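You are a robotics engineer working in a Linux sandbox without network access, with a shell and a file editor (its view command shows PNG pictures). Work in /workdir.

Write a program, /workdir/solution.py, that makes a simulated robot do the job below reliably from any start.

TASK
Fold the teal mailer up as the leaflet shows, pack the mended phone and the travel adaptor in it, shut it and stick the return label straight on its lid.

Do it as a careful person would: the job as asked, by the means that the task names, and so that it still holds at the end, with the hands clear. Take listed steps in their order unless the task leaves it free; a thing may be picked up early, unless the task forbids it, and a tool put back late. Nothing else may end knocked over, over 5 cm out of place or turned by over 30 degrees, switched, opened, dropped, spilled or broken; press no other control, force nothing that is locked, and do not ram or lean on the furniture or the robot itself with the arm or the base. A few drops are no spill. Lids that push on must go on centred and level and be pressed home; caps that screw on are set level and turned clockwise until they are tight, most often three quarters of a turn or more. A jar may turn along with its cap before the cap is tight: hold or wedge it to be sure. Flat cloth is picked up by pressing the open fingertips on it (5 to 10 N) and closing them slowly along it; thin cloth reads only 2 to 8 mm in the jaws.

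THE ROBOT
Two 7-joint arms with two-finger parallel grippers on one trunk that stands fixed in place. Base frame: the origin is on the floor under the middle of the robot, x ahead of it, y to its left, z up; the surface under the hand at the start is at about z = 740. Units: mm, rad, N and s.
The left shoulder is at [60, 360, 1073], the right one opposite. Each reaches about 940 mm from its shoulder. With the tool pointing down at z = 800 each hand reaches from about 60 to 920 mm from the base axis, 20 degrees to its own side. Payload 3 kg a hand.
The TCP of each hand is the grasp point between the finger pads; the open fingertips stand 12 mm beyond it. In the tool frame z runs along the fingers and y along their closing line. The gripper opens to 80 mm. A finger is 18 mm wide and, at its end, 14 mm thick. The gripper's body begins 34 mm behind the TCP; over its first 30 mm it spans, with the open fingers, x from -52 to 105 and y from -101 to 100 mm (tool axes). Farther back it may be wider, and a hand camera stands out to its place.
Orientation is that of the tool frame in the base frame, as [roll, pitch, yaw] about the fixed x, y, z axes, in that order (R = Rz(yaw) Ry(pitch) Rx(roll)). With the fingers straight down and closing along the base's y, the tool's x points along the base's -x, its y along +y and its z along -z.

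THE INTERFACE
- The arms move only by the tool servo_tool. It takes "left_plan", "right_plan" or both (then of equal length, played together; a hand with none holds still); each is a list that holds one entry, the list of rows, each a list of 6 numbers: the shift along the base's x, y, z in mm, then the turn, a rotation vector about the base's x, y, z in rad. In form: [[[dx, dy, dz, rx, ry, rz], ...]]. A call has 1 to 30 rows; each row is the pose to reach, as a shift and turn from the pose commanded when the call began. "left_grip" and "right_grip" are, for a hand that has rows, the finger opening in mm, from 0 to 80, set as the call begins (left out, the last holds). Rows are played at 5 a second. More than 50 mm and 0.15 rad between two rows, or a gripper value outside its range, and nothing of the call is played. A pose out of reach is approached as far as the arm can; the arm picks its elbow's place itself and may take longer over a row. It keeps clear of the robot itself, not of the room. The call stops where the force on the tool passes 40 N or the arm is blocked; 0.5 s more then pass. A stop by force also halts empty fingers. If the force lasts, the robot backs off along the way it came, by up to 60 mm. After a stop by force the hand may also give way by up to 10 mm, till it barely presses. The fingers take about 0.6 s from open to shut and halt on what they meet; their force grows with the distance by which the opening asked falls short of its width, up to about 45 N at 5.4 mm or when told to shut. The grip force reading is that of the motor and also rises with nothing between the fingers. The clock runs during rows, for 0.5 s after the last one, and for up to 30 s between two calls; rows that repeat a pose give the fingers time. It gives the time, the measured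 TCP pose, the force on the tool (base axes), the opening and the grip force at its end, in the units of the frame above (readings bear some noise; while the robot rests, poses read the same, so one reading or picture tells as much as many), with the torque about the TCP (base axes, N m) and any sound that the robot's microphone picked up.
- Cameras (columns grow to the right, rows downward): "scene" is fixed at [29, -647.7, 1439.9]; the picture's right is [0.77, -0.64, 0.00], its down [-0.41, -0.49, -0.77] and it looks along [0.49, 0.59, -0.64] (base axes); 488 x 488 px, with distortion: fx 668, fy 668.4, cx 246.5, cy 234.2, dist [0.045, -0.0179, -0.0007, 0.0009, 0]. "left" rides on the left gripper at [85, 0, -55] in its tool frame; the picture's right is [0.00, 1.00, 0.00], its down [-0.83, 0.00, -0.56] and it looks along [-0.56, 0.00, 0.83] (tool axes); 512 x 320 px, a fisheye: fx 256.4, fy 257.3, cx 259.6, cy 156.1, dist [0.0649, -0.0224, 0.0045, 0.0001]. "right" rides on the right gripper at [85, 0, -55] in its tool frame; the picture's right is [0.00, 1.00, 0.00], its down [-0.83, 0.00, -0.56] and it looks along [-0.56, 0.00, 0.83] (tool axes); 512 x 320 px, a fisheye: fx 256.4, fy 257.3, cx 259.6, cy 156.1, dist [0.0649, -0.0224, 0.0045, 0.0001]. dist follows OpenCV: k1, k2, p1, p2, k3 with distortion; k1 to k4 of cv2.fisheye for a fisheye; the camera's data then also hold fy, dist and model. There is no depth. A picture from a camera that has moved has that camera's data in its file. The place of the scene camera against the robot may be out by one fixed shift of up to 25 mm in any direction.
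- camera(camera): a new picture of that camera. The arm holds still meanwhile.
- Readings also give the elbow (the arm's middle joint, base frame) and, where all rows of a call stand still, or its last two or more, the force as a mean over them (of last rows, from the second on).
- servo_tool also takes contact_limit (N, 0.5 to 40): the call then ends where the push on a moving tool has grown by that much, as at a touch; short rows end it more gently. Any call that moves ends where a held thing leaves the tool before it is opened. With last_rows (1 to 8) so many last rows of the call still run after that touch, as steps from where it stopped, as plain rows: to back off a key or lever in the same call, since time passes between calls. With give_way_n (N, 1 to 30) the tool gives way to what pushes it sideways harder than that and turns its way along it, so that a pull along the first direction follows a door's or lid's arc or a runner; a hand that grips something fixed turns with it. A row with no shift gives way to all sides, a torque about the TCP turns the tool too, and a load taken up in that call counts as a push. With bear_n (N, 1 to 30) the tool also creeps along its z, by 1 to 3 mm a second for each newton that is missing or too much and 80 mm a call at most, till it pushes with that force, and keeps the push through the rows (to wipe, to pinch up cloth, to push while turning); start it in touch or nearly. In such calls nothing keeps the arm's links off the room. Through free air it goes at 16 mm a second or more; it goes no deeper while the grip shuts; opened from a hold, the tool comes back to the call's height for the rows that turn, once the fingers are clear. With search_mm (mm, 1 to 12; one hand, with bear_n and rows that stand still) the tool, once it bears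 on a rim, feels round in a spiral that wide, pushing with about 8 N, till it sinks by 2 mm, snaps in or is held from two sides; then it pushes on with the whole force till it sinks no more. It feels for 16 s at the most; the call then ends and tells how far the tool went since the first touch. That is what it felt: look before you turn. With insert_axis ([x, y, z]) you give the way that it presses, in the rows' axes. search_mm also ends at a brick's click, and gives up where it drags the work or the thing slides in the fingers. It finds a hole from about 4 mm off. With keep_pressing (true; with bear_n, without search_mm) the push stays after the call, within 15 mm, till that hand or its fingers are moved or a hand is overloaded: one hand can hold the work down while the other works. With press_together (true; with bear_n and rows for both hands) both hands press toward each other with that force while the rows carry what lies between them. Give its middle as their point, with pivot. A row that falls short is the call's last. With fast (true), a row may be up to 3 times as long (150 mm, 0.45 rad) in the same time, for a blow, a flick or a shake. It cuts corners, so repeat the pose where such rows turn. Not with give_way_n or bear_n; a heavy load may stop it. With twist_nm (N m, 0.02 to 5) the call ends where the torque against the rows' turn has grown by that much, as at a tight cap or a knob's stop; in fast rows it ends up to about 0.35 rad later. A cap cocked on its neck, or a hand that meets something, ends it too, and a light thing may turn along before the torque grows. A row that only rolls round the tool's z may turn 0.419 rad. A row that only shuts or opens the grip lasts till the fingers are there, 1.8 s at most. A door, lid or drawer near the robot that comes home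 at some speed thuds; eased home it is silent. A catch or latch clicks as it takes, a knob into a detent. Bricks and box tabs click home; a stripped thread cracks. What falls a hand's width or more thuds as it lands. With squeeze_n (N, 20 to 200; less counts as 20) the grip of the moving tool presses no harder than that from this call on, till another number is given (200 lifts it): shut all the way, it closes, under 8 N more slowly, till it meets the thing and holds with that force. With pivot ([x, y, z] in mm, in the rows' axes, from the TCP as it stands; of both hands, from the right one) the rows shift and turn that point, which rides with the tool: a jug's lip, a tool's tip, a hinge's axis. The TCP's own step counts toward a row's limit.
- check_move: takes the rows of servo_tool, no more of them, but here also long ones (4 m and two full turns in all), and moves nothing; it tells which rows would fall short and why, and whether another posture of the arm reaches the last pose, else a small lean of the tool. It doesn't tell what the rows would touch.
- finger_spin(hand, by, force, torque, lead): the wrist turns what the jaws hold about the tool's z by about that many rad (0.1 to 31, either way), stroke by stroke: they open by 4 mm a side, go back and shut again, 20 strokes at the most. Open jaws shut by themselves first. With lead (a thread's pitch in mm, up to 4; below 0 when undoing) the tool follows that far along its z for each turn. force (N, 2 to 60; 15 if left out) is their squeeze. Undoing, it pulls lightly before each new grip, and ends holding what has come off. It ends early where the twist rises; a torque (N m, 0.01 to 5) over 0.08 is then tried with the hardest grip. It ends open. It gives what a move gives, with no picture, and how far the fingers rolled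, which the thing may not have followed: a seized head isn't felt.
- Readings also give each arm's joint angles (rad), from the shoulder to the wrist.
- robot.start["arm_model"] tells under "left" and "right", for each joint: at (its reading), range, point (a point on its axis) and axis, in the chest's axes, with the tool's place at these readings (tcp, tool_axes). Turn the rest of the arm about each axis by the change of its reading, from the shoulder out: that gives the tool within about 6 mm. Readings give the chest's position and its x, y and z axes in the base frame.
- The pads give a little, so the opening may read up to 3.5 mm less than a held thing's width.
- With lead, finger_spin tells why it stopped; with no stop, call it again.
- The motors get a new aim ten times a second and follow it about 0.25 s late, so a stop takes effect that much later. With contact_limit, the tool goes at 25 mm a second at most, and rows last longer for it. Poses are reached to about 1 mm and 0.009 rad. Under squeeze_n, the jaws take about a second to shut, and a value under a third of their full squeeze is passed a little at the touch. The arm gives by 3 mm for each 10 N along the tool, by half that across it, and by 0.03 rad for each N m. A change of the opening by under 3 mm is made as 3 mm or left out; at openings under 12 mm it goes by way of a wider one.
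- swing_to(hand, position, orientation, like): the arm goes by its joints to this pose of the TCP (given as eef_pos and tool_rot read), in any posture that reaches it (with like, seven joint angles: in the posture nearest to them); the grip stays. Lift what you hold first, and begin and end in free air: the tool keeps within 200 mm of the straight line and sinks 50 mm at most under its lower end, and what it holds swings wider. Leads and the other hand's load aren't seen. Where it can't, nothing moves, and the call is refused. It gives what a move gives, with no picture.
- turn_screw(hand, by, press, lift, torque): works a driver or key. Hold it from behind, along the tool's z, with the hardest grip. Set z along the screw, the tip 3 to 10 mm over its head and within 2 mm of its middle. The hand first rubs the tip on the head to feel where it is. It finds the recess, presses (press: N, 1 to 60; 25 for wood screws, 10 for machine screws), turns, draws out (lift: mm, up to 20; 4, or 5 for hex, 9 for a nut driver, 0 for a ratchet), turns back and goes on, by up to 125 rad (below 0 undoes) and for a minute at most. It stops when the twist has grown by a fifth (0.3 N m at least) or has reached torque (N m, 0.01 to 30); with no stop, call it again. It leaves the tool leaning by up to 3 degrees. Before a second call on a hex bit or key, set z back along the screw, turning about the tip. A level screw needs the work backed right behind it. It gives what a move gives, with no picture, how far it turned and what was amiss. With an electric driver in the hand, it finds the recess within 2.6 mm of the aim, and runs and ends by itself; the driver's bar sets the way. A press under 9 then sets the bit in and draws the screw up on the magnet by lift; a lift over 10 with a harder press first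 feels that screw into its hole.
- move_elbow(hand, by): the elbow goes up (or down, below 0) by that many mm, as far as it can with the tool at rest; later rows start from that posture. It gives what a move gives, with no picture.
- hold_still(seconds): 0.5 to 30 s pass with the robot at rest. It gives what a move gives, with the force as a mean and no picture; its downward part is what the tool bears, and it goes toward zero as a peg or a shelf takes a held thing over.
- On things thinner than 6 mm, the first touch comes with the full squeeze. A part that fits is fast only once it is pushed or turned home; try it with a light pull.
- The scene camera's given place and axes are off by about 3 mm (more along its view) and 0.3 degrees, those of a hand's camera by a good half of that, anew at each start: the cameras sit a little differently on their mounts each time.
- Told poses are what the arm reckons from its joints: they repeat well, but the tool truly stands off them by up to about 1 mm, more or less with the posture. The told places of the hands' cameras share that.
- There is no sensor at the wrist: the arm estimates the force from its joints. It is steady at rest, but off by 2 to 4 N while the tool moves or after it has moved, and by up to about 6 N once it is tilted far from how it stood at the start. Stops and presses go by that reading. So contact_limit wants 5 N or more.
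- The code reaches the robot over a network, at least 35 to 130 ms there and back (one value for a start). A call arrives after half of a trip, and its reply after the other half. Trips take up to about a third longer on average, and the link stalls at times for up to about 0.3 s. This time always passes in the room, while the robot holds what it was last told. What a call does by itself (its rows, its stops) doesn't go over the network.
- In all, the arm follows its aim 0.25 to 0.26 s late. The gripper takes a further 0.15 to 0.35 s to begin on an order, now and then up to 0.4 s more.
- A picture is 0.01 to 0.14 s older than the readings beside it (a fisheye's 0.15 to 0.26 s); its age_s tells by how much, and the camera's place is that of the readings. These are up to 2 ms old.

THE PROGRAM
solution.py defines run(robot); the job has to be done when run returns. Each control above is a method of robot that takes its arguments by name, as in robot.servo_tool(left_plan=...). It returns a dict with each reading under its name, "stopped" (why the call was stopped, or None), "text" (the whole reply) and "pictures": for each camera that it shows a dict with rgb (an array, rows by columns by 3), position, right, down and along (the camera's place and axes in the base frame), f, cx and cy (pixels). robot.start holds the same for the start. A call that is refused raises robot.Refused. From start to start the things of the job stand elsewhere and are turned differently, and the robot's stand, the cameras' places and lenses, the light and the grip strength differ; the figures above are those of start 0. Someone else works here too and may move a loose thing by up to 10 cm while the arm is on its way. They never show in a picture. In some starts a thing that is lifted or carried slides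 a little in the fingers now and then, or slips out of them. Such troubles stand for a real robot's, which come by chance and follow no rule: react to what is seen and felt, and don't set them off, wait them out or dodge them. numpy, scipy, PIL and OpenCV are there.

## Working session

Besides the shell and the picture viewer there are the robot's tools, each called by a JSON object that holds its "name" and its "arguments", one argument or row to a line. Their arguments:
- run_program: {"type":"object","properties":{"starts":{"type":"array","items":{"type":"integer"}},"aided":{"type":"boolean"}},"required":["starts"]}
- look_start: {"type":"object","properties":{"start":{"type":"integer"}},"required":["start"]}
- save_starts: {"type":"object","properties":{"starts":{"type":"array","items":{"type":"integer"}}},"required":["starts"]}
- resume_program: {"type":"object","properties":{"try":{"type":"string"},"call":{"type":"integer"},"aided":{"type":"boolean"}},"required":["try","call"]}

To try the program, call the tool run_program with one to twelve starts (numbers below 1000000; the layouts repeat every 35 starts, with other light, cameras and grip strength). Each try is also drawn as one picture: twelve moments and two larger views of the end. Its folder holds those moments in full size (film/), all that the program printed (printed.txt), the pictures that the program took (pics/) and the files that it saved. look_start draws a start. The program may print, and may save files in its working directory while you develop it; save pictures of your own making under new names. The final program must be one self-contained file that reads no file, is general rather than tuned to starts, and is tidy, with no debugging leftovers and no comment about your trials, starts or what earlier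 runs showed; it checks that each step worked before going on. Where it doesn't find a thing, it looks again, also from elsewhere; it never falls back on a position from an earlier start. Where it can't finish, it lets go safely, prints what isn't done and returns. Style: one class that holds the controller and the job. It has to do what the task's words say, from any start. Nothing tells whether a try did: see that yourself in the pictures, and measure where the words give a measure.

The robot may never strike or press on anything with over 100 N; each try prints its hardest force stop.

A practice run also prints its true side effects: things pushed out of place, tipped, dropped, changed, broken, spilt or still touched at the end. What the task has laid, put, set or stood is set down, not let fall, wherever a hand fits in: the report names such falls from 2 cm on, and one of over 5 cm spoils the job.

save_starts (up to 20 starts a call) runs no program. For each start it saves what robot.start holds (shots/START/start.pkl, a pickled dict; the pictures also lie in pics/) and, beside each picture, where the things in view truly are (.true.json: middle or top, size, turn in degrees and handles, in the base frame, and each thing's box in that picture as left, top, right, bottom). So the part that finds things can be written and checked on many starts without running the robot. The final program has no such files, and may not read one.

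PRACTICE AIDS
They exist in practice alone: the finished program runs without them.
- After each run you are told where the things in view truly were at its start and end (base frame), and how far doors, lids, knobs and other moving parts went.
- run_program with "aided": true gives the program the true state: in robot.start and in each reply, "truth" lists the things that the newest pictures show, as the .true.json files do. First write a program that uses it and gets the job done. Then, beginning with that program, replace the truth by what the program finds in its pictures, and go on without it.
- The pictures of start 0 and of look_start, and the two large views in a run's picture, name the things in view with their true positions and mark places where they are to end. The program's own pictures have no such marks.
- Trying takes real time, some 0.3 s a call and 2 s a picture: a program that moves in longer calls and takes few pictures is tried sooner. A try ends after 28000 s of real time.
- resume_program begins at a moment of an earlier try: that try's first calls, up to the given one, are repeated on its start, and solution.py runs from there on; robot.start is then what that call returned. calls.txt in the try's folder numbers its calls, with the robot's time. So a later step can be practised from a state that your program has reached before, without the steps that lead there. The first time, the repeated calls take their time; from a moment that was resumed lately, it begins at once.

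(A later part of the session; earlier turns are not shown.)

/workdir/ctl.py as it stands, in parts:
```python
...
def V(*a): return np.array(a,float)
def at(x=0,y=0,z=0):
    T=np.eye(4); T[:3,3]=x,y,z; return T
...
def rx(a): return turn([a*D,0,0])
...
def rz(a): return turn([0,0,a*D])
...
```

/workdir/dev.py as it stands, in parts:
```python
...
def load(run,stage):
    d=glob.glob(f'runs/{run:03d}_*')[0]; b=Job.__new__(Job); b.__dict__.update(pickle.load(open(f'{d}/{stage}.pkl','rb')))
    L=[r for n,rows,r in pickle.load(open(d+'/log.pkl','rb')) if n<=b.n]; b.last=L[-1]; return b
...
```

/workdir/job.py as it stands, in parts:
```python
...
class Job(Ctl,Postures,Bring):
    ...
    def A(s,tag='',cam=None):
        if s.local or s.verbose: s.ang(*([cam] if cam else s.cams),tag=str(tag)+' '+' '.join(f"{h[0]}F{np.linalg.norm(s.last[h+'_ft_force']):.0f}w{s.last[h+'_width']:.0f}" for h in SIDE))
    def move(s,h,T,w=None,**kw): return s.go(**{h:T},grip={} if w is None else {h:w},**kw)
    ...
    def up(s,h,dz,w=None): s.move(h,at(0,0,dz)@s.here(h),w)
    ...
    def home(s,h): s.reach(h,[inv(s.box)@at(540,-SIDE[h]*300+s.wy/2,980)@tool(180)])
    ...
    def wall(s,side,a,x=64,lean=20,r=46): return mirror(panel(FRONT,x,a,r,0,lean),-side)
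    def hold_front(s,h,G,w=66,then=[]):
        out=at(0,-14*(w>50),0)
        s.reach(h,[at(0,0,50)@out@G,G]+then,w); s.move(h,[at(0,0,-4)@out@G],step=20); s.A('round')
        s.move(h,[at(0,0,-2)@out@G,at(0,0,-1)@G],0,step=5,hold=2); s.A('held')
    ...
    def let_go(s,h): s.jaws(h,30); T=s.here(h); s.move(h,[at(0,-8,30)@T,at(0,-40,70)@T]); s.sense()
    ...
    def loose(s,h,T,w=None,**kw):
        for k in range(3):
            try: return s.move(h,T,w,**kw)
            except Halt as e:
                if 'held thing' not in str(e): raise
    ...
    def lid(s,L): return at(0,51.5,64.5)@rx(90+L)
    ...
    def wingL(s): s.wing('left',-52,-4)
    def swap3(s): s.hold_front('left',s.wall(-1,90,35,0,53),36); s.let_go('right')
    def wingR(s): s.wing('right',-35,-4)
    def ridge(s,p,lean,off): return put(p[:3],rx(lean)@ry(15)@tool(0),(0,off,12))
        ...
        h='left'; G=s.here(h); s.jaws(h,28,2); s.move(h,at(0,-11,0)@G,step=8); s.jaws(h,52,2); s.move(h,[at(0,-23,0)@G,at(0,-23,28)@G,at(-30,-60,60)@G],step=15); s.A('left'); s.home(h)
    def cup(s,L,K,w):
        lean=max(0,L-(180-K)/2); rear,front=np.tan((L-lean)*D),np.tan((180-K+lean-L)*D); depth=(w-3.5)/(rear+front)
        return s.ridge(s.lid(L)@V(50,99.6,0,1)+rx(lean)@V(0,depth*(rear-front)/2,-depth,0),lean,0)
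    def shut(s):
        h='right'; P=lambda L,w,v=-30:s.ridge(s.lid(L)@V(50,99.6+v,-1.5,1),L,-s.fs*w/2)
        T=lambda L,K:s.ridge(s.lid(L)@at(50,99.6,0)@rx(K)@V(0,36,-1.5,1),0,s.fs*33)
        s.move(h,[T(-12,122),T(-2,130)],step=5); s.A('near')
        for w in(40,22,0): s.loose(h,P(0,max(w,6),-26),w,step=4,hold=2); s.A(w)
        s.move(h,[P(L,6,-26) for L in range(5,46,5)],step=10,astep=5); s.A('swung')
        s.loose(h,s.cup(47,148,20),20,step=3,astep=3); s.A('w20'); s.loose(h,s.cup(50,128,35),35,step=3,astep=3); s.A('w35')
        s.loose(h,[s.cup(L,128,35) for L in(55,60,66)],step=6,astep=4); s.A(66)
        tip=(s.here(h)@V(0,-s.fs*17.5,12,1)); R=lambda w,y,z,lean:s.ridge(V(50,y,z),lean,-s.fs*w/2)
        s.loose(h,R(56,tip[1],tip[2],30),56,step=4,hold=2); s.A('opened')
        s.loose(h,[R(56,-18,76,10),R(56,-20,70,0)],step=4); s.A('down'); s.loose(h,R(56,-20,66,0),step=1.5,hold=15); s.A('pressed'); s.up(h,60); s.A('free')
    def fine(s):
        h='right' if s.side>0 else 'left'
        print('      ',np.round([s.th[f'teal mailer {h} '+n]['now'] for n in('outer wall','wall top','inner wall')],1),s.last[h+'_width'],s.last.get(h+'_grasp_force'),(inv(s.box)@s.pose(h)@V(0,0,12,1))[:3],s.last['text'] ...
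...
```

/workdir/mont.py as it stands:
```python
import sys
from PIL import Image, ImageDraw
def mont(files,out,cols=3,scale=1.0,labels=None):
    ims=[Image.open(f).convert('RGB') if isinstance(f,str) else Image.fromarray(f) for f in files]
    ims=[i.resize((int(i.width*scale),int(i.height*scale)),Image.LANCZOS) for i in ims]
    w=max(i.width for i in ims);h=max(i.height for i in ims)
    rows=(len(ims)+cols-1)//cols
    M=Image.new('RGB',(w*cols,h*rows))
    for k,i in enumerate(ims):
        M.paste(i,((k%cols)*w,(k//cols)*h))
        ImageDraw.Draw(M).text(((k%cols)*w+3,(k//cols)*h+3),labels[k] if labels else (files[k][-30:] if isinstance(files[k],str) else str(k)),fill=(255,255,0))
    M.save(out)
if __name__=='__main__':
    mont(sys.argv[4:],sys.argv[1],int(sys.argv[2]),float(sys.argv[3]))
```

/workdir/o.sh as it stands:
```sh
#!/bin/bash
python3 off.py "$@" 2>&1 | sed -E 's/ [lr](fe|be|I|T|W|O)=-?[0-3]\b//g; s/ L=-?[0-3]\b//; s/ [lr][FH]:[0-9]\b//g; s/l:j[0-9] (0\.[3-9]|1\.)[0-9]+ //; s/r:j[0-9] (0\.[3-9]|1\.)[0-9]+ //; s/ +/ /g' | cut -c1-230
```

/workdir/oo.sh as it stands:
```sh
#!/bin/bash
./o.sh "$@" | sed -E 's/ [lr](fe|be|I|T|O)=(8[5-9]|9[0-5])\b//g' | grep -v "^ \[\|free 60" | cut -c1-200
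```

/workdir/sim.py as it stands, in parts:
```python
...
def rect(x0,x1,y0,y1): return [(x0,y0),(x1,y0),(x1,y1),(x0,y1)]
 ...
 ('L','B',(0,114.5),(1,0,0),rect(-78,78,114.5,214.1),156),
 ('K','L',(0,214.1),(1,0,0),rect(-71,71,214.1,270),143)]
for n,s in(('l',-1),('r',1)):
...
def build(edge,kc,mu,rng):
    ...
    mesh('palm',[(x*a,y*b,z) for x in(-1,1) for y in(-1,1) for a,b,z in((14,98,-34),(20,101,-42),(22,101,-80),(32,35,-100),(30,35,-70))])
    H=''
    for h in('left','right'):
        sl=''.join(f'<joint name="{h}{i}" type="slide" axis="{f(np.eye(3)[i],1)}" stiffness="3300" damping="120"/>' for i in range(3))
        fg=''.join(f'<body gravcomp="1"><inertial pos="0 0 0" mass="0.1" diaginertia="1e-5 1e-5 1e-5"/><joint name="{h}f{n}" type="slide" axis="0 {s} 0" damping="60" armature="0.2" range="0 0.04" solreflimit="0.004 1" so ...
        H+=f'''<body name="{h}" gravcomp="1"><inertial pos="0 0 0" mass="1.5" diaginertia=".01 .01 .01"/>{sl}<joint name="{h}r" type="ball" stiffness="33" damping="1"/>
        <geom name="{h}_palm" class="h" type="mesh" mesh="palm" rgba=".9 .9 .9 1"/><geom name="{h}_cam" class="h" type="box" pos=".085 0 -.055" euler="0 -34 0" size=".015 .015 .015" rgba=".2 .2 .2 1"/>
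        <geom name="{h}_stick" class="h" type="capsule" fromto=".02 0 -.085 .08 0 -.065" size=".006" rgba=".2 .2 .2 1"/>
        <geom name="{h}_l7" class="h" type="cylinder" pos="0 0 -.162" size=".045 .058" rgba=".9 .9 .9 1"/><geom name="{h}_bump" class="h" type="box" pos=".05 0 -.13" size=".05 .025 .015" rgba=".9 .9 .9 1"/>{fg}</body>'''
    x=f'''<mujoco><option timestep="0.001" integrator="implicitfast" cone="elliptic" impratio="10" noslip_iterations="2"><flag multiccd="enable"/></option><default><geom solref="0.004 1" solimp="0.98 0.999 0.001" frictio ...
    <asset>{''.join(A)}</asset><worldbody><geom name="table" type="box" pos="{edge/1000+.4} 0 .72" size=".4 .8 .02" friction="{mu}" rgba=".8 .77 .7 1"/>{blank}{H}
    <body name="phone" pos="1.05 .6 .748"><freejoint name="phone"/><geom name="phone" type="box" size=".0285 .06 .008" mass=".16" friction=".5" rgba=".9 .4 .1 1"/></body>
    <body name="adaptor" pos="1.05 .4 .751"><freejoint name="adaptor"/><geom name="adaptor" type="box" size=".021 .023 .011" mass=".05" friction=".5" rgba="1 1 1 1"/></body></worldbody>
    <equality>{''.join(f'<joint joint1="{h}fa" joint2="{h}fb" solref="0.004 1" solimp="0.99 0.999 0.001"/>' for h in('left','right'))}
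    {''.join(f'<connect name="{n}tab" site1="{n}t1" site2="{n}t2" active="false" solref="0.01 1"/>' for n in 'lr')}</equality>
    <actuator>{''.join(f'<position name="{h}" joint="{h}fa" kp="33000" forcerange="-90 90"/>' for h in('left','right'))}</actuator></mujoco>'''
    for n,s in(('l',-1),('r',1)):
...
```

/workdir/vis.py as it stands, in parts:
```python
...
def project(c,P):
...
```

```bash
cd /workdir && python3 - <<'E'
s=open('job.py').read()
a=s.index("    def cup(s"); b=s.index("    def fine(s")
s=s[:a]+'''    def shut(s):
        h='right'; P=lambda L,w,lean=None,v=-27,d=0:s.ridge(s.lid(L)@V(50,99.6+v,d-1.5,1),L if lean is None else lean,-s.fs*w/2)
        T=lambda L,K:s.ridge(s.lid(L)@at(50,99.6,0)@rx(K)@V(0,36,-1.5,1),0,s.fs*33)
        s.move(h,[T(-12,122),T(-2,130)],step=5); s.A('near')
        for w in(40,22,0): s.loose(h,P(0,max(w,6),v=-29),w,step=4,hold=2); s.A(w)
        s.move(h,[P(L,6) for L in range(0,46,5)],step=10,astep=5); s.A('swung')
        s.loose(h,P(48,18,45),18,step=3,astep=3); s.A('w18'); s.loose(h,[P(L,18,45) for L in(54,60,67)],step=4); s.A(67)
        s.loose(h,P(69,32,28),32,step=4,astep=4); s.A('w32'); s.loose(h,P(70,56,5),56,step=4,astep=5); s.A('w56')
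        s.loose(h,[P(L,56,0) for L in(78,86)],step=4); s.A('down'); s.loose(h,P(91,56,0),step=1.5,hold=15); s.A('pressed'); s.up(h,60); s.A('free')
'''+s[b:]
open('job.py','w').write(s)
E
./oo.sh 27 27 -90,5,1.0,20 | tail -28; python3 mk.py flap shut 66
```

```text
== shut
[364] near lF0w52 rF14w64 F=84 lW=85 rW=89 K=125 | base [ 1.3 -0.1 1.5] yaw -90.8 t0 | >fina~K:12 rF:15 | gap 82PP
[367] 40 lF0w52 rF12w40 F=84 lW=85 L=11 rW=89 K=130 | base [ 1.2 -0.1 1.5] yaw -90.8 t0 | >fina~K:2 rF:16 | gap 191PL
[370] 22 lF0w52 rF16w22 F=84 lW=85 rW=89 K=143 | base [ 2.1 -0.1 1.5] yaw -90.7 t0 | >padb~L:17 rF:19 | gap 192PL
[373] 0 lF0w52 rF17w7 F=84 lW=85 rW=89 K=170 | base [ 2.1 -0.1 1.5] yaw -90.7 t0 | >padb~L:46 rF:17 | gap 193PL
[376] swung lF0w52 rF6w7 F=84 lW=88 L=45 rW=89 K=170 | base [1.8 3. 1.5] yaw -90.4 t0 | >padb~L:46 rF:16 | gap 190PL
[379] w18 lF0w52 rF7w20 F=84 lW=88 L=48 rW=89 K=143 | base [1.8 5.6 1.5] yaw -89.7 t0 | >padb~L:28 | gap 206PP
[382] 67 lF0w52 rF8w20 F=84 lW=88 L=65 rW=89 K=136 | base [1.8 5.6 1.5] yaw -89.7 t0 | >padb~L:21 | gap 209PP
[385] w32 lF0w52 rF7w32 F=84 lW=88 L=68 rW=89 K=101 | base [1.1 5.9 1.5] yaw -89.2 t0 | >padb~L:11 | gap 215PB
[388] w56 lF0w52 rF7w56 F=84 lW=88 L=68 rW=89 K=101 | base [2. 0.8 1.5] yaw -91.1 t0 | >finb~L:1 >padb~L:8 | gap 208PL
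[391] down lF0w52 rF7w56 F=84 lW=89 L=84 rW=89 K=96 | base [2. 0.8 1.5] yaw -91.1 t0 | >finb~L:8 >padb~L:6 | gap 208PL
[394] pressed lF0w52 rF7w56 F=84 lW=89 L=89 rW=89 K=95 | base [2.1 0.6 1.5] yaw -91.2 t0 | >finb~L:8 | gap 209PW
[397] free lF0w52 rF0w56 F=84 lW=88 L=71 rW=89 K=100 | base [2.1 0.5 1.5] yaw -91.2 t0 | >finb~L:4 | gap 197PL
resume 066_start33 call 339
```

{"name": "resume_program", "arguments": {
  "try": "066_start33",
  "call": 339,
  "aided": true
}}

```text
start 33: the program ran to its end; ended at 610 s after 70 calls; force stops 0; side effects: none; picture: runs/068_start33/film.png
truly, at the start (base frame, mm): teal mailer middle [545.0, 33.0, 741.0], turned -99.0 degrees; mended phone middle [655.0, 378.0, 748.0], turned 86.0 degrees; teal mailer inside top [549.0, 32.0, 743.0], turned -99.0 degrees; travel adaptor middle [496.0, 517.0, 751.0], turned 148.0 degrees; return label middle [546.0, -275.0, 815.0], turned -81.0 degrees; label feeder middle [596.0, -267.0, 777.0], turned -81.0 degrees; teal mailer right lid wing middle [692.0, -92.0, 741.0], turned to 0.0 degrees (shut 90.0, open 0.0); teal mailer right back ear middle [609.0, -86.0, 741.0], turned to 0.0 degrees (shut 90.0, open 0.0); teal mailer right wall top middle [521.0, -120.0, 741.0], turned to -0.0 degrees (shut 90.0, open 0.0); teal mailer right outer wall middle [526.0, -86.0, 741.0], turned to -0.0 degrees (shut 90.0, open 0.0); teal mailer right inner wall middle [516.0, -154.0, 741.0], turned to -0.0 degrees (shut 90.0, open 0.0); teal mailer lid middle [707.0, 7.0, 741.0], turned to -0.0 degrees (shut 90.0, open 0.0); teal mailer left inner wall middle [574.0, 219.0, 741.0], turned to -0.0 degrees (shut 90.0, open 0.0); teal mailer back wall middle [627.0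, 20.0, 741.0], turned to -0.0 degrees (shut 90.0, open 0.0); teal mailer left wall top middle [569.0, 186.0, 741.0], turned to -0.0 degrees (shut 90.0, open 0.0); teal mailer tuck flap middle [784.0, -5.0, 741.0], turned to -0.0 degrees (shut 90.0, open 0.0)
truly, at the end (base frame, mm): teal mailer middle [590.0, 81.0, 741.0], turned -81.0 degrees; mended phone middle [580.0, 96.0, 751.0], turned 13.0 degrees; teal mailer inside top [594.0, 81.0, 743.0], turned -81.0 degrees; travel adaptor middle [436.0, 477.0, 751.0], turned 149.0 degrees; teal mailer front wall middle [539.0, 73.0, 773.0], turned to 89.5 degrees (shut 90.0, open 0.0); teal mailer tuck flap middle [600.0, 82.0, 911.0], turned to 66.4 degrees (shut 90.0, open 0.0); teal mailer right front ear middle [575.0, -8.0, 772.0], turned to 89.4 degrees (shut 90.0, open 0.0); teal mailer right lid wing middle [622.0, 12.0, 851.0], turned to 101.0 degrees (shut 90.0, open 0.0); teal mailer right wall top middle [603.0, -4.0, 805.0], turned to 89.4 degrees (shut 90.0, open 0.0); teal mailer right inner wall middle [603.0, 0.0, 774.0], turned to 90.0 degrees (shut 90.0, open 0.0); teal mailer right outer wall middle [604.0, -7.0, 773.0], turned to 89.6 degrees (shut 90.0, open 0.0); teal mailer lid middle [633.0, 87.0, 854.0], turned to 7.1 degrees (shut 90.0, open 0.0); teal mailer left lid wing middle [600.0, 156.0, 851.0], turned to 100.6 degrees (shut 90.0, open 0.0); teal mailer left wall top middle [577.0, 165.0, 805.0], turned to 86.4 degrees (shut 90.0, open 0.0); teal mailer left inner wall middle [578.0, 161.0, 774.0], turned to 92.9 degrees (shut 90.0, open 0.0); teal mailer left outer wall middle [577.0, 168.0, 773.0], turned to 89.6 degrees (shut 90.0, open 0.0)
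truly, parts that move: teal mailer right lid wing turns from 90 (shut) to 0 (open) degrees: 0 at the start, 0 to 102.7 on the way, 101 at the end; teal mailer right back ear turns from 90 (shut) to 0 (open) degrees: 0 at the start, 0 to 89.5 on the way, 89.5 at the end; teal mailer right wall top turns from 90 (shut) to 0 (open) degrees: -0 at the start, -0 to 89.6 on the way, 89.4 at the end; teal mailer right outer wall turns from 90 (shut) to 0 (open) degrees: -0 at the start, -0 to 89.6 on the way, 89.6 at the end; teal mailer right inner wall turns from 90 (shut) to 0 (open) degrees: -0 at the start, -0 to 90 on the way, 90 at the end; teal mailer lid turns from 90 (shut) to 0 (open) degrees: -0 at the start, -63.9 to 46.1 on the way, 7.1 at the end; teal mailer left inner wall turns from 90 (shut) to 0 (open) degrees: -0 at the start, -0 to 92.9 on the way, 92.9 at the end; teal mailer back wall turns from 90 (shut) to 0 (open) degrees: -0 at the start, -0 to 91.2 on the way, 91.2 at the end
== flap 339 532
    right margin 0.40 out 318 free 30 [-0.41, 1.08, 1.34, 1.58, -0.72, 1.15, -0.59]
[346] shut lF1w3 rF1w3 lW=102 L=-19 rW=103 K=3 | base [0. 0. 2.] yaw -90.0 t0
[350] bent lF2w3 rF16w3 lW=102 L=-64 rW=101 K=115 | base [1. 0. 2.] yaw -90.0 t1
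[355] free lF2w3 rF2w40 L=-32 rW=101 K=64 | base [1. 0. 2.] yaw -90.0 t0
== tuck 355 559
[359] mid lF8w3 rF15w62 lW=102 L=-20 rW=101 K=83 | base [ 2. -2.  1.] yaw -91.0 t0
[362] over lF4w3 rF33w63 lW=101 L=-26 rW=101 K=90 | base [ 2. -3.  1.] yaw -91.0 t0
== leave 362 566
[368] left lF1w52 rF4w64 lW=101 L=-30 rW=101 K=115 | base [-7. -3.  1.] yaw -99.0 t0
    left margin 0.40 out 330 free 60 [-1.82, 0.25, 1.87, 2.4, -0.33, 0.84, 0.28]
== shut 371 578
[374] near lF1w52 rF7w64 lW=101 L=18 rW=101 K=111 | base [ 4. 24.  1.] yaw -85.0 t0
[377] 40 lF1w52 rF3w40 lW=101 L=31 rW=101 K=91 | base [ 2. 33.  1.] yaw -80.0 t0
   # 378 ['stopped in row 4 (right hand): the held thing left the tool; the commanded pose is now the measured one']
[381] 22 lF1w52 rF7w22 lW=101 L=32 rW=101 K=112 | base [ 1. 34.  1.] yaw -80.0 t0
   # 382 ['stopped in row 4 (right hand): the held thing left the tool; the commanded pose is now the measured one']
[385] 0 lF1w52 rF3w0 lW=101 L=46 rW=101 K=69 | base [-1. 62.  1.] yaw -80.0 t0
[388] swung lF2w52 rF2w0 lW=101 L=35 rW=101 K=80 | base [-1. 61.  1.] yaw -81.0 t0
[391] w18 lF2w52 rF2w18 lW=101 L=12 rW=101 K=69 | base [-1. 61.  1.] yaw -81.0 t0
[394] 67 lF2w52 rF3w18 lW=101 L=12 rW=101 K=69 | base [-1. 61.  1.] yaw -81.0 t0
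[397] w32 lF2w52 rF2w32 lW=101 L=12 rW=101 K=69 | base [-1. 61.  1.] yaw -81.0 t0
[400] w56 lF2w52 rF1w56 lW=101 L=8 rW=101 K=69 | base [-1. 61.  1.] yaw -81.0 t0
[403] down lF0w52 rF2w56 lW=101 L=8 rW=101 K=69 | base [-1. 61.  1.] yaw -81.0 t0
[406] pressed lF0w52 rF2w56 L=8 rW=101 K=69 | base [-1. 61.  1.] yaw -81.0 t0
[409] free lF1w52 rF2w56 lW=101 L=7 rW=101 K=66 | base [-1. 61.  1.] yaw -81.0 t0
```

```bash
cd /workdir && ls runs/068_start33/pics/*.png | head -14 | xargs -n1 basename | tr '\n' ' '; python3 mont.py v/m1.png 2 1.2 $(ls runs/068_start33/pics/*.png | sed -n '5,10p')
```

```text
394_scene.png 400_right.png 401_left.png 404_right.png 405_left.png 409_right.png 410_left.png 414_right.png 415_left.png 417_right.png 418_left.png 423_right.png 424_left.png 429_right.png 
```

```bash
cd /workdir && P=runs/068_start33/pics; python3 mont.py v/m1.png 2 1.3 $P/409_right.png $P/414_right.png $P/417_right.png $P/423_right.png $P/415_left.png $P/418_left.png
```

```text
(no output)
```

View /workdir/v/m1.png

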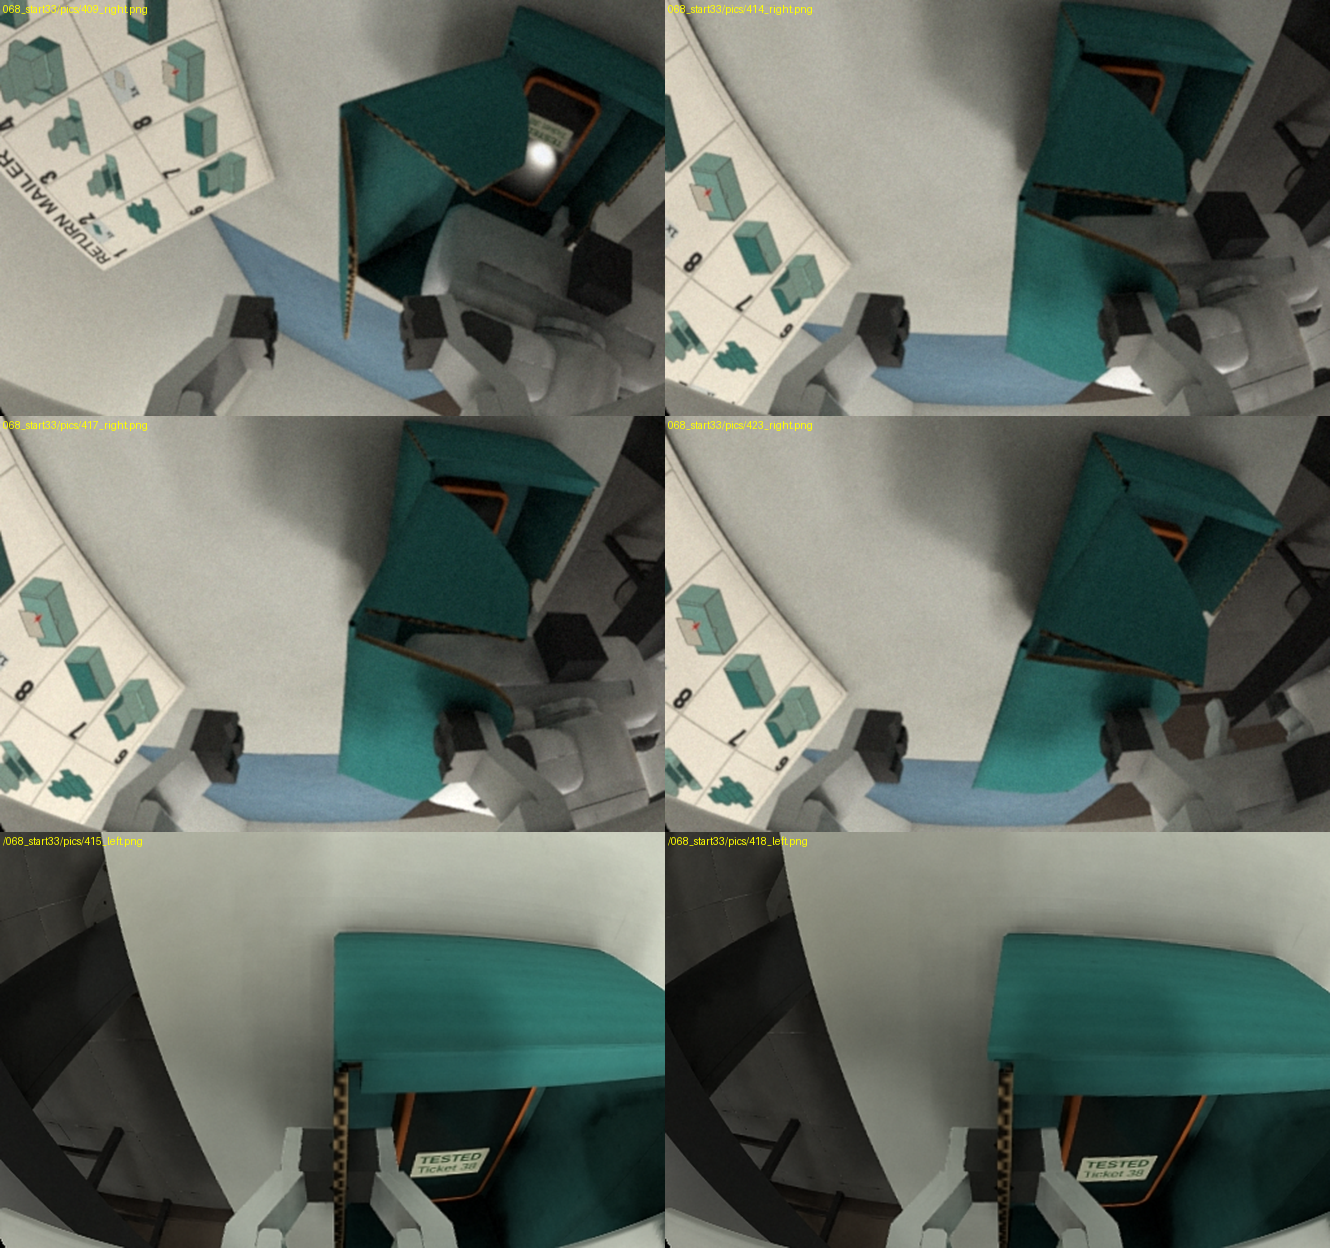

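```bash
cd /workdir && cat > lg.py <<'E'
import sys,glob,pickle,numpy as np
np.set_printoptions(precision=1,suppress=True,linewidth=200)
d=glob.glob(f'runs/{int(sys.argv[1]):03d}_*')[0]; a,b=map(int,sys.argv[2:4]); R=np.array([[0,-1,0],[1,0,0],[0,0,1.]])
for n,rows,r in pickle.load(open(d+'/log.pkl','rb')):
    if a<=n<=b:
        o=[n,round(r['clock'],1)]
        for h in('left','right'):
            e=R@(np.array(r[h+'_eef_pos'])-rows[h][-1][:3,3]) if rows.get(h) else ''
            o+=[h[0],e,'F',R@r[h+'_ft_force'],'M',np.round(R@r[h+'_ft_torque'],2).tolist(),'w',r[h+'_width']]
        print(*o)
E
python3 lg.py 68 356 372
```

```text
356 561.3 l  F [-0.1 -0.8 -0.3] M [0.12, -0.09, 0.01] w 2.9 r [ 0.4 -0.3 -0.2] F [ 0.2 -0.8 -0.1] M [0.23, 0.13, 0.21] w 63.8
357 564.6 l  F [-2.8 -7.8  0.6] M [0.74, -0.04, -0.35] w 2.9 r [2.5 3.5 4.3] F [ 0.9 10.7 10.1] M [-0.29, -0.18, 0.4] w 62.3
360 566.3 l  F [-2.5 -2.1  2.3] M [-1.2, 0.11, -0.39] w 2.9 r [ 2.1  3.3 16.1] F [ 6.   5.9 32.1] M [-1.04, -0.19, 0.29] w 62.9
363 568.3 l [ 0.3 -0.7 -0.2] F [-1.5 -0.4  1.2] M [0.1, -0.18, 0.0] w 27.9 r  F [ 0.3 -1.   5.6] M [0.0, -0.01, 0.11] w 63.8
364 569.4 l [0.7 0.2 0.1] F [0.4 1.8 0. ] M [-0.1, 0.1, -0.01] w 27.9 r  F [-1.1 -1.1  4. ] M [0.14, 0.1, -0.03] w 63.6
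365 571.0 l [0.6 0.2 0.1] F [0.1 1.1 0.4] M [-0.08, 0.11, -0.01] w 51.9 r  F [-0.8 -1.1  4.6] M [0.11, 0.1, -0.01] w 63.6
366 573.5 l [ 0.3 -0.5 -0.7] F [-0.5 -0.8 -0.1] M [0.23, 0.17, -0.02] w 51.9 r  F [-0.3 -1.   3.9] M [0.04, 0.12, 0.05] w 63.6
369 575.5 l [-0.1 -0.2 -0.3] F [-1.4 -1.6  0.5] M [0.05, -0.23, -0.06] w 51.9 r  F [ 0.3 -0.5  4.2] M [0.05, 0.27, 0.19] w 63.8
370 577.6 l  F [-1.2  0.1 -0.6] M [0.0, -0.15, 0.02] w 51.9 r  F [ 0.7 -0.9  3.9] M [0.05, 0.3, 0.19] w 63.8
371 578.4 l [ 0.8 -0.4 -0.1] F [-0.7  0.4  0.9] M [-0.05, -0.08, 0.1] w 51.9 r  F [-0.4 -0.8  3.5] M [0.07, 0.32, 0.15] w 63.8
372 580.5 l  F [-0.4  0.3  0.3] M [-0.06, -0.12, 0.13] w 51.9 r [ 0.2 -0.4  1.9] F [-3.7 -1.2  6.2] M [0.12, -0.04, -0.06] w 63.8
```

```bash
cd /workdir && python3 - <<'E'
import pickle,numpy as np,cv2
from vis import *
from scipy.spatial.transform import Rotation as Rot
ims=[]
for k in (0,3,7,12):
    s=pickle.load(open(f'shots/{k}/start.pkl','rb')); c=s['pictures']['scene']
    for h in('left','right'):
        R=Rot.from_euler('xyz',s[h+'_tool_rot']).as_matrix(); p=np.array(s[h+'_eef_pos']); uv=project(c,p+R@[0,0,-80])
        if 60<uv[0]<430 and 20<uv[1]<430: print(k,h,uv,c['position'])
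E
ls runs/06[4-6]*/film | head -40 | tr '\n' ' '
```

```text
3 left [217.1734229  89.985368 ] [ 470.9 -669.1 1462. ]
3 right [218.36809369 181.57564377] [ 470.9 -669.1 1462. ]
7 left [339.87609073 138.42048661] [ 457.7  792.9 1498.7]
12 left [168.89631686 122.0786363 ] [ 157.4 -823.2 1529.1]
12 right [276.92070997 228.46039257] [ 157.4 -823.2 1529.1]
runs/064_start33/film: 00_267s.png 01_312s.png 02_319s.png 03_322s.png 04_342s.png 05_358s.png 06_368s.png 07_380s.png 08_385s.png 09_392s.png 10_398s.png 11_403s.png  runs/065_start33/film: 00_312s.png 01_329s.png 02_370s.png 03_390s.png 04_417s.png 05_419s.png 06_438s.png 07_440s.png 08_453s.png 09_463s.png 10_467s.png 11_467s.png  runs/066_start33/film: 00_403s.png 01_443s.png 02_454s.png 03_467s.png 04_478s.png 05_481s.png 06_494s.png 07_502s.png 08_507s.png 09_519s.png 10_529s.png 
```

```bash
cd /workdir && python3 - <<'E'
import pickle,numpy as np,cv2
from vis import *
from PIL import Image
from scipy.spatial.transform import Rotation as Rot
ims=[]
for k,h in ((3,'right'),(7,'left'),(12,'right')):
    s=pickle.load(open(f'shots/{k}/start.pkl','rb')); c=s['pictures']['scene']
    R=Rot.from_euler('xyz',s[h+'_tool_rot']).as_matrix(); p=np.array(s[h+'_eef_pos']); u,v=project(c,p+R@[0,0,-80])
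    S=2.2; M=np.array([[S,0,220-S*u],[0,S,220-S*v]]); im=cv2.warpAffine(c['rgb'],M,(440,440),flags=cv2.INTER_CUBIC)
    for q,col,t in(((85,0,-55),(255,0,0),'cam'),((-37,0,-50),(0,200,0),'-x'),((0,100,-60),(0,0,255),'+y'),((-62,62,-125),(255,0,255),'-x+y'),((62,-62,-125),(0,160,160),'+x-y'),((0,0,0),(255,255,0),'tcp')):
        a=(M@np.r_[project(c,p+R@q),1]).astype(int); cv2.circle(im,tuple(a.tolist()),3,col,-1); cv2.putText(im,t,tuple((a+4).tolist()),0,.45,col,1)
    ims.append(im)
Image.fromarray(np.hstack(ims)).save('v/m1.png')
E
```

```text
(no output)
```

View /workdir/v/m1.png

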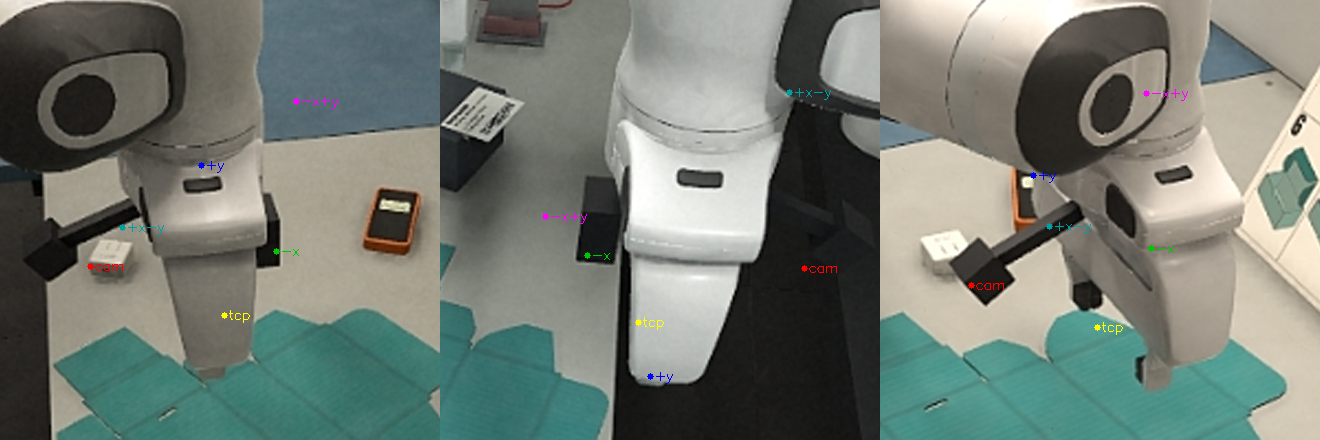

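```bash
cd /workdir && python3 - <<'E'
s=open('sim.py').read()
s=s.replace('''<geom name="{h}_bump" class="h" type="box" pos=".05 0 -.13" size=".05 .025 .015" rgba=".9 .9 .9 1"/>''','''<geom name="{h}_bump" class="h" type="box" pos="0 {.045 if h=='left' else -.045} -.125" size=".03 .045 .02" rgba=".9 .9 .9 1"/><geom name="{h}_cube" class="h" type="box" pos="-.037 0 -.055" size=".015 .015 .015" rgba=".2 .2 .2 1"/>''')
s=s.replace("rect(-71,71,214.1,270),143","[(-71.5,214.1),(71.5,214.1),(71.5,245),(64,262),(46,270),(-46,270),(-64,262),(-71.5,245)],143")
open('sim.py','w').write(s)
s=open('job.py').read()
s=s.replace("def swap3(s): s.hold_front('left',s.wall(-1,90,35,0,53),36); s.let_go('right')","def swap3(s): s.let_go('right'); s.home('right'); s.hold_front('left',s.wall(-1,90,35,0,53)@rz(180),36)")
open('job.py','w').write(s)
E
time ./oo.sh 1 27 > v/all.txt; grep -n "bump\|cube\|HALT\|==" v/all.txt | cut -c1-170 | head -70
```

```text
1:== front
7:== rear
17:== earsL
24:[74] shut lF3w2 rF5w3 lfe=81 lW=-17 L=-8 | base [4.2 0.5 1.5] yaw -89.9 t0 | <cube~lW:7 <pada~lbe:50 <padb~lbe:46 | gap 180TP
25:[76] 90 lF7w2 rF10w3 lfe=103 | base [2.6 2.8 1.5] yaw -89.7 t0 | <cube~lW:6 <finb~lfe:4 <pada~lbe:49 <padb~lbe:51 lF:15 lH:14 rF:11 | gap 37PP
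26:[80] bent lF6w26 rF8w3 B=80 lbe=133 lfe=81 | base [8.3 1.2 1.5] yaw -91.2 t0 | <cube~L:2 <cube~lW:2 <finb~lfe:4 <pada~lbe:23 <padb~lbe:29 lF:12 lH:11 rF:11 rH:10 | l:j
28:== swap
32:== earsR
39:[115] shut lF4w3 rF4w2 lbe=76 lfe=80 L=-9 rfe=82 rW=-17 | base [-0.3 0.3 2.3] yaw -90.0 t1 | >cube~rW:8 >pada~rbe:47 >padb~rbe:52 lF:10 lH:10 rF:11 rH:11 | gap 177PT
40:[117] 90 lF3w3 rF5w2 lbe=76 lfe=80 rfe=82 rW=-4 | base [-0.1 0.3 2.2] yaw -90.2 t1 | >cube~rW:7 >fina~rfe:3 >pada~rbe:48 >padb~rbe:50 >palm~F:8 rF:11 | gap 33PP
41:[121] bent lF6w3 rF7w26 B=80 lbe=75 lfe=80 rbe=137 rfe=82 | base [-4.5 1.7 2.3] yaw -88.6 t1 | >cube~L:3 >cube~rW:2 >pada~rbe:26 >padb~rbe:27 lF:10 lH:10 rF:12 rH:11 |
43:== scoop
48:== swap2
53:== vee
58:== roll
62:== latch
68:== seat
77:== unvee
79:== hold2
82:== scoopL
87:== rollL
91:== latchL
97:== seatL
106:== open_lid
109:== phone
117:== adaptor
125:== wingL
130:== swap3
134:== wingR
139:== flap
144:== tuck
147:== leave
149:== shut
real	5m22.252s
user	5m15.947s
sys	0m0.192s
```

```bash
cd /workdir && sed -n '125,165p' v/all.txt | cut -c1-150; python3 mk.py adaptor shut 65
```

```text
== wingL
[297] behind lF3w56 rF3w3 lW=15 L=-6 rT=84 | base [-2.8 -4. 2.8] yaw -88.8 t1 | <fina~lW:5 | gap 64PL
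[299] over lF15w56 rF17w3 lW=116 rI=96 rT=84 K=2 | base [4.4 1. 5.2] yaw -93.3 t2 | <fina~lW:21 <pada~lW:9 >palm~L:7 >palm~rW:3 lF:24 lH:23 rF:23 rH:2
[302] squeezed lF12w11 rF12w3 lW=149 L=-11 rI=96 rT=84 K=2 | base [3.6 0.8 3.9] yaw -94.5 t2 | <fina~lW:10 <pada~lW:24 <padb~L:33 lF:17 lH:16 rF:20 rH
[305] free lF0w64 rF2w3 lW=86 L=-23 rT=84 K=2 | base [-2.9 -2.3 2.8] yaw -90.3 t1 | <fina~lW:2 <pada~lW:12 <padb~L:7 lF:13 lH:12 rF:13 rH:13 | gap 102
== swap3
[308] sense F=84 lW=86 L=-23 rT=84 K=2 | base [-2.8 -0.9 1.5] yaw -89.4 t0 | >fina~F:1 | gap 168TP
[316] round lF0w36 rF0w30 F=84 lW=86 L=-24 rT=84 K=2 | base [-0. 0. 1.5] yaw -89.4 t0 | | l:j7 0.24 gap 182CP
[318] held lF4w3 rF0w30 lW=86 L=-24 rT=84 K=2 | base [0.2 2.1 1.9] yaw -89.7 t0 | | gap 223WP
== wingR
[322] behind lF4w3 rF4w56 lW=86 L=-8 rW=15 rT=84 K=2 | base [ 1. -1.2 2.4] yaw -91.1 t1 | >finb~rW:4 | gap 101CP
[324] over lF17w3 rF13w56 lW=86 L=-4 rI=96 rW=115 rT=84 K=2 | base [-5.9 2.2 3.9] yaw -86.9 t2 | <palm~L:6 >finb~rW:16 >padb~rW:3 lF:17 lH:16 rF:19 rH
[327] squeezed lF11w3 rF10w11 lW=86 L=-9 rW=150 rT=84 K=2 | base [-5.4 1.7 2.5] yaw -85.6 t1 | >finb~rW:5 >pada~L:33 >padb~rW:24 lF:18 lH:17 rF:16 rH:
[330] free lF3w3 rF0w64 lW=86 L=-22 rW=87 rT=84 K=2 | base [-0.1 0.4 1.8] yaw -88.9 t0 | >finb~rW:4 >pada~L:9 >padb~rW:12 lF:11 lH:11 rF:11 rH:10 | ga
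== flap
 right margin 0.40 out 316 free 31 [-0.4, 1.09, 1.33, 1.56, -0.72, 1.16, -0.61]
[337] shut lF1w3 rF2w2 lW=86 L=-16 rW=86 rT=84 K=2 | base [1. 0.7 1.8] yaw -89.7 t0 | >fina~K:16 >finb~K:38 rF:13 rH:12 | gap 54WP
[341] bent lF6w3 rF7w2 lW=86 L=-62 rI=96 rW=86 rT=84 K=115 | base [ 1.5 -1.4 2.4] yaw -89.1 t1 | >finb~K:22 lF:11 lH:11 rF:32 rH:20 | gap 19CP
[346] free lF2w3 rF0w40 B=85 lW=86 L=-21 rI=96 rW=86 rT=84 K=55 | base [2.2 1.3 2.6] yaw -88.7 t1 | rF:25 rH:16 | gap 17CP
== tuck
[350] mid lF2w3 rF5w64 B=85 lW=85 L=-4 rI=96 rW=87 rT=84 K=85 | base [1.7 1.3 2.4] yaw -88.7 t1 | >fina~K:5 | gap 35WP
[353] over lF2w3 rF12w64 B=85 lW=85 L=-10 rI=96 rW=87 rT=84 K=111 | base [1.6 1.3 2.6] yaw -88.7 t1 | >fina~K:12 rF:12 | gap 36WP
== leave
[359] left lF0w52 rF12w64 B=85 F=84 lW=85 L=-12 rI=96 rW=87 rT=84 K=112 | base [1.6 1.3 1.5] yaw -88.7 t0 | >fina~K:12 rF:12 | gap 43WP
== shut
[365] near lF0w52 rF15w64 B=85 F=84 lW=85 L=9 rI=96 rW=87 rT=84 K=121 | base [1.6 1.2 1.5] yaw -88.7 t0 | >fina~K:13 rF:16 | l:j7 0.26 gap 85CP
[368] 40 lF0w52 rF12w40 B=85 F=84 lW=85 L=21 rI=96 rW=87 rT=84 K=125 | base [1.6 1.2 1.5] yaw -88.7 t0 | rF:16 | gap 192PL
[371] 22 lF0w52 rF17w23 B=84 F=84 lW=85 L=16 rI=96 rW=87 rT=84 K=138 | base [3.5 1.3 3.3] yaw -88.6 t2 | >padb~L:19 rF:18 | gap 192PL
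[374] 0 lF0w52 rF19w6 B=85 F=84 lW=85 L=11 rI=96 rW=87 rT=84 K=170 | base [-0. 1.9 1.7] yaw -88.2 t0 | >padb~L:48 rF:22 | gap 194PL
[377] swung lF0w52 rF5w6 F=84 lW=88 L=48 rI=96 rW=88 rT=84 K=170 | base [0.5 3.9 1.5] yaw -89.1 t0 | >padb~L:47 rF:18 | gap 191PL
[380] w18 lF0w52 rF7w20 F=84 lW=88 L=51 rI=96 rW=88 rT=84 K=140 | base [0.8 5.6 1.5] yaw -88.6 t0 | >padb~L:29 | gap 200BB
[383] 67 lF0w52 rF8w20 F=84 lW=88 L=67 rI=96 rW=88 rT=84 K=133 | base [0.8 5.6 1.5] yaw -88.6 t0 | >padb~L:21 | gap 200BB
[386] w32 lF0w52 rF7w32 F=84 lW=88 L=69 rI=96 rW=88 rT=84 K=100 | base [0.4 6.7 1.5] yaw -88.0 t0 | >padb~L:11 | gap 207BB
[389] w56 lF0w52 rF7w56 F=84 lW=88 L=68 rI=96 rW=88 rT=84 K=100 | base [1.4 2. 1.5] yaw -89.8 t0 | >finb~L:1 >padb~L:9 rF:10 | gap 210PL
[392] down lF0w52 rF8w56 F=84 lW=89 L=84 rI=96 rW=89 rT=84 K=96 | base [1.4 1.9 1.5] yaw -89.8 t0 | >finb~L:9 >padb~L:6 | gap 210PL
[395] pressed lF0w52 rF7w56 F=84 lW=89 L=89 rI=96 rW=89 rT=84 K=95 | base [1.5 1.8 1.5] yaw -89.9 t0 | >finb~L:9 | gap 211PW
[398] free lF0w52 rF0w56 F=84 lW=88 L=73 rI=96 rW=88 rT=84 K=99 | base [1.5 1.7 1.5] yaw -89.9 t0 | >finb~L:4 | gap 200PL
resume 065_start33 call 285
```

{"name": "resume_program", "arguments": {
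  "try": "065_start33",
  "call": 285,
  "aided": true
}}

```text
start 33: the program ran to its end; ended at 631 s after 133 calls; force stops 0; side effects: none; picture: runs/069_start33/film.png
truly, at the start (base frame, mm): teal mailer middle [545.0, 33.0, 741.0], turned -99.0 degrees; mended phone middle [655.0, 378.0, 748.0], turned 86.0 degrees; teal mailer inside top [549.0, 32.0, 743.0], turned -99.0 degrees; travel adaptor middle [496.0, 517.0, 751.0], turned 148.0 degrees; return label middle [546.0, -275.0, 815.0], turned -81.0 degrees; label feeder middle [596.0, -267.0, 777.0], turned -81.0 degrees; teal mailer right lid wing middle [692.0, -92.0, 741.0], turned to 0.0 degrees (shut 90.0, open 0.0); teal mailer right back ear middle [609.0, -86.0, 741.0], turned to 0.0 degrees (shut 90.0, open 0.0); teal mailer right wall top middle [521.0, -120.0, 741.0], turned to -0.0 degrees (shut 90.0, open 0.0); teal mailer right outer wall middle [526.0, -86.0, 741.0], turned to -0.0 degrees (shut 90.0, open 0.0); teal mailer right inner wall middle [516.0, -154.0, 741.0], turned to -0.0 degrees (shut 90.0, open 0.0); teal mailer lid middle [707.0, 7.0, 741.0], turned to -0.0 degrees (shut 90.0, open 0.0); teal mailer left inner wall middle [574.0, 219.0, 741.0], turned to -0.0 degrees (shut 90.0, open 0.0); teal mailer back wall middle [627.0, 20.0, 741.0], turned to -0.0 degrees (shut 90.0, open 0.0); teal mailer left wall top middle [569.0, 186.0, 741.0], turned to -0.0 degrees (shut 90.0, open 0.0); teal mailer tuck flap middle [784.0, -5.0, 741.0], turned to -0.0 degrees (shut 90.0, open 0.0)
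truly, at the end (base frame, mm): teal mailer middle [577.0, 107.0, 741.0], turned -75.0 degrees; mended phone middle [570.0, 114.0, 751.0], turned 19.0 degrees; teal mailer inside top [581.0, 108.0, 743.0], turned -75.0 degrees; travel adaptor middle [578.0, 145.0, 770.0], turned -163.0 degrees; teal mailer front wall middle [527.0, 94.0, 773.0], turned to 89.9 degrees (shut 90.0, open 0.0); teal mailer tuck flap middle [580.0, 108.0, 907.0], turned to 68.8 degrees (shut 90.0, open 0.0); teal mailer right lid wing middle [613.0, 41.0, 849.0], turned to 98.9 degrees (shut 90.0, open 0.0); teal mailer right wall top middle [599.0, 25.0, 805.0], turned to 89.1 degrees (shut 90.0, open 0.0); teal mailer right front ear middle [571.0, 17.0, 772.0], turned to 89.4 degrees (shut 90.0, open 0.0); teal mailer right inner wall middle [598.0, 28.0, 774.0], turned to 90.3 degrees (shut 90.0, open 0.0); teal mailer right outer wall middle [600.0, 22.0, 773.0], turned to 89.6 degrees (shut 90.0, open 0.0); teal mailer lid middle [616.0, 118.0, 854.0], turned to 9.9 degrees (shut 90.0, open 0.0); teal mailer left lid wing middle [576.0, 182.0, 849.0], turned to 100.6 degrees (shut 90.0, open 0.0); teal mailer left wall top middle [555.0, 190.0, 805.0], turned to 86.5 degrees (shut 90.0, open 0.0); teal mailer back wall middle [626.0, 120.0, 773.0], turned to 91.2 degrees (shut 90.0, open 0.0); teal mailer left inner wall middle [556.0, 186.0, 774.0], turned to 92.9 degrees (shut 90.0, open 0.0)
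truly, parts that move: teal mailer right lid wing turns from 90 (shut) to 0 (open) degrees: 0 at the start, -4.8 to 168.4 on the way, 98.9 at the end; teal mailer right back ear turns from 90 (shut) to 0 (open) degrees: 0 at the start, 0 to 89.5 on the way, 89.5 at the end; teal mailer right wall top turns from 90 (shut) to 0 (open) degrees: -0 at the start, -0 to 89.6 on the way, 89.1 at the end; teal mailer right outer wall turns from 90 (shut) to 0 (open) degrees: -0 at the start, -0 to 89.6 on the way, 89.6 at the end; teal mailer right inner wall turns from 90 (shut) to 0 (open) degrees: -0 at the start, -0 to 90.3 on the way, 90.3 at the end; teal mailer lid turns from 90 (shut) to 0 (open) degrees: -0 at the start, -68.4 to 44.9 on the way, 9.9 at the end; teal mailer left inner wall turns from 90 (shut) to 0 (open) degrees: -0 at the start, -0 to 92.9 on the way, 92.9 at the end; teal mailer back wall turns from 90 (shut) to 0 (open) degrees: -0 at the start, -0 to 91.2 on the way, 91.2 at the end
w -90.0 t0
    right margin 0.40 out 330 free 60 [-1.46, 0.39, 1.69, 2.36, -0.5, 0.9, 0.57]
    left margin 0.22 out 330 free 60 [-0.99, 1.03, 1.65, 2.33, -1.12, 1.26, -3.43]
[335] round lF3w36 rF1w30 lW=101 | base [0. 0. 1.] yaw -90.0 t0
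[337] held lF2w2 rF1w30 lW=101 | base [0. 0. 2.] yaw -90.0 t0
== wingR 337 528
    right margin 0.40 out 330 free 60 [-0.61, 0.8, 0.95, 1.9, 0.95, 0.8, 1.01]
[341] behind lF4w2 rF2w56 lW=101 rW=14 | base [ 1. -1.  3.] yaw -91.0 t1
[343] over lF3w2 rF3w56 L=-27 rW=119 | base [0. 0. 2.] yaw -90.0 t0
[346] squeezed lF2w3 rF2w9 L=-10 rW=168 | base [0. 0. 2.] yaw -90.0 t0
[349] free lF1w3 rF2w64 lW=101 rW=99 | base [0. 0. 2.] yaw -90.0 t0
== flap 349 551
    right margin 0.40 out 318 free 31 [-0.41, 1.08, 1.34, 1.58, -0.72, 1.15, -0.6]
[356] shut lF1w2 rF1w3 lW=101 L=-20 rW=99 K=3 | base [0. 0. 2.] yaw -90.0 t0
[360] bent lF3w2 rF17w3 lW=101 L=-64 rW=99 K=115 | base [0. 0. 2.] yaw -90.0 t0
[365] free lF2w2 rF1w40 rW=99 K=64 | base [0. 0. 2.] yaw -90.0 t0
== tuck 365 578
[369] mid lF6w2 rF11w63 lW=101 L=-19 rW=99 K=84 | base [ 1. -2.  2.] yaw -91.0 t0
[372] over lF2w3 rF31w64 lW=101 L=-25 rW=99 K=92 | base [ 1. -2.  1.] yaw -91.0 t0
== leave 372 585
[378] left lF1w52 rF8w64 lW=101 L=-31 rW=99 K=115 | base [-24. -16.  17.] yaw -87.0 t10
    left margin 0.40 out 330 free 60 [-0.81, -0.11, 0.85, 2.41, 0.12, 0.81, -0.05]
== shut 381 601
[384] near lF3w52 rF6w64 lW=101 L=31 rW=99 K=115 | base [-21.  -8.  34.] yaw -89.0 t26
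[387] 40 lF1w52 rF2w40 lW=101 L=29 rW=99 K=96 | base [-10.  14.   1.] yaw -69.0 t0
[390] 22 lF1w52 rF6w22 lW=101 L=33 rW=99 K=112 | base [-15.  22.   1.] yaw -72.0 t0
   # 391 ['stopped in row 4 (right hand): the held thing left the tool; the commanded pose is now the measured one']
[394] 0 lF2w52 rF4w0 lW=101 L=45 rW=99 K=69 | base [-26.  49.   1.] yaw -74.0 t0
[397] swung lF1w52 rF4w0 lW=101 L=33 rW=99 K=81 | base [-27.  47.   1.] yaw -75.0 t0
[400] w18 lF2w52 rF2w18 lW=101 L=10 rW=99 K=69 | base [-27.  47.   1.] yaw -75.0 t0
[403] 67 lF1w52 rF3w18 lW=101 L=10 rW=99 K=69 | base [-27.  47.   1.] yaw -75.0 t0
[406] w32 lF1w52 rF3w32 lW=101 L=10 rW=99 K=69 | base [-27.  47.   1.] yaw -75.0 t0
[409] w56 lF2w52 rF1w56 lW=101 L=10 rW=99 K=69 | base [-27.  47.   1.] yaw -75.0 t0
[412] down lF2w52 rF2w56 L=10 rW=99 K=69 | base [-27.  47.   1.] yaw -75.0 t0
[415] pressed lF2w52 rF2w56 L=10 rW=99 K=69 | base [-27.  47.   1.] yaw -75.0 t0
[418] free lF2w52 rF1w56 lW=101 L=10 rW=99 K=69 | base [-27.  47.   1.] yaw -75.0 t0
```

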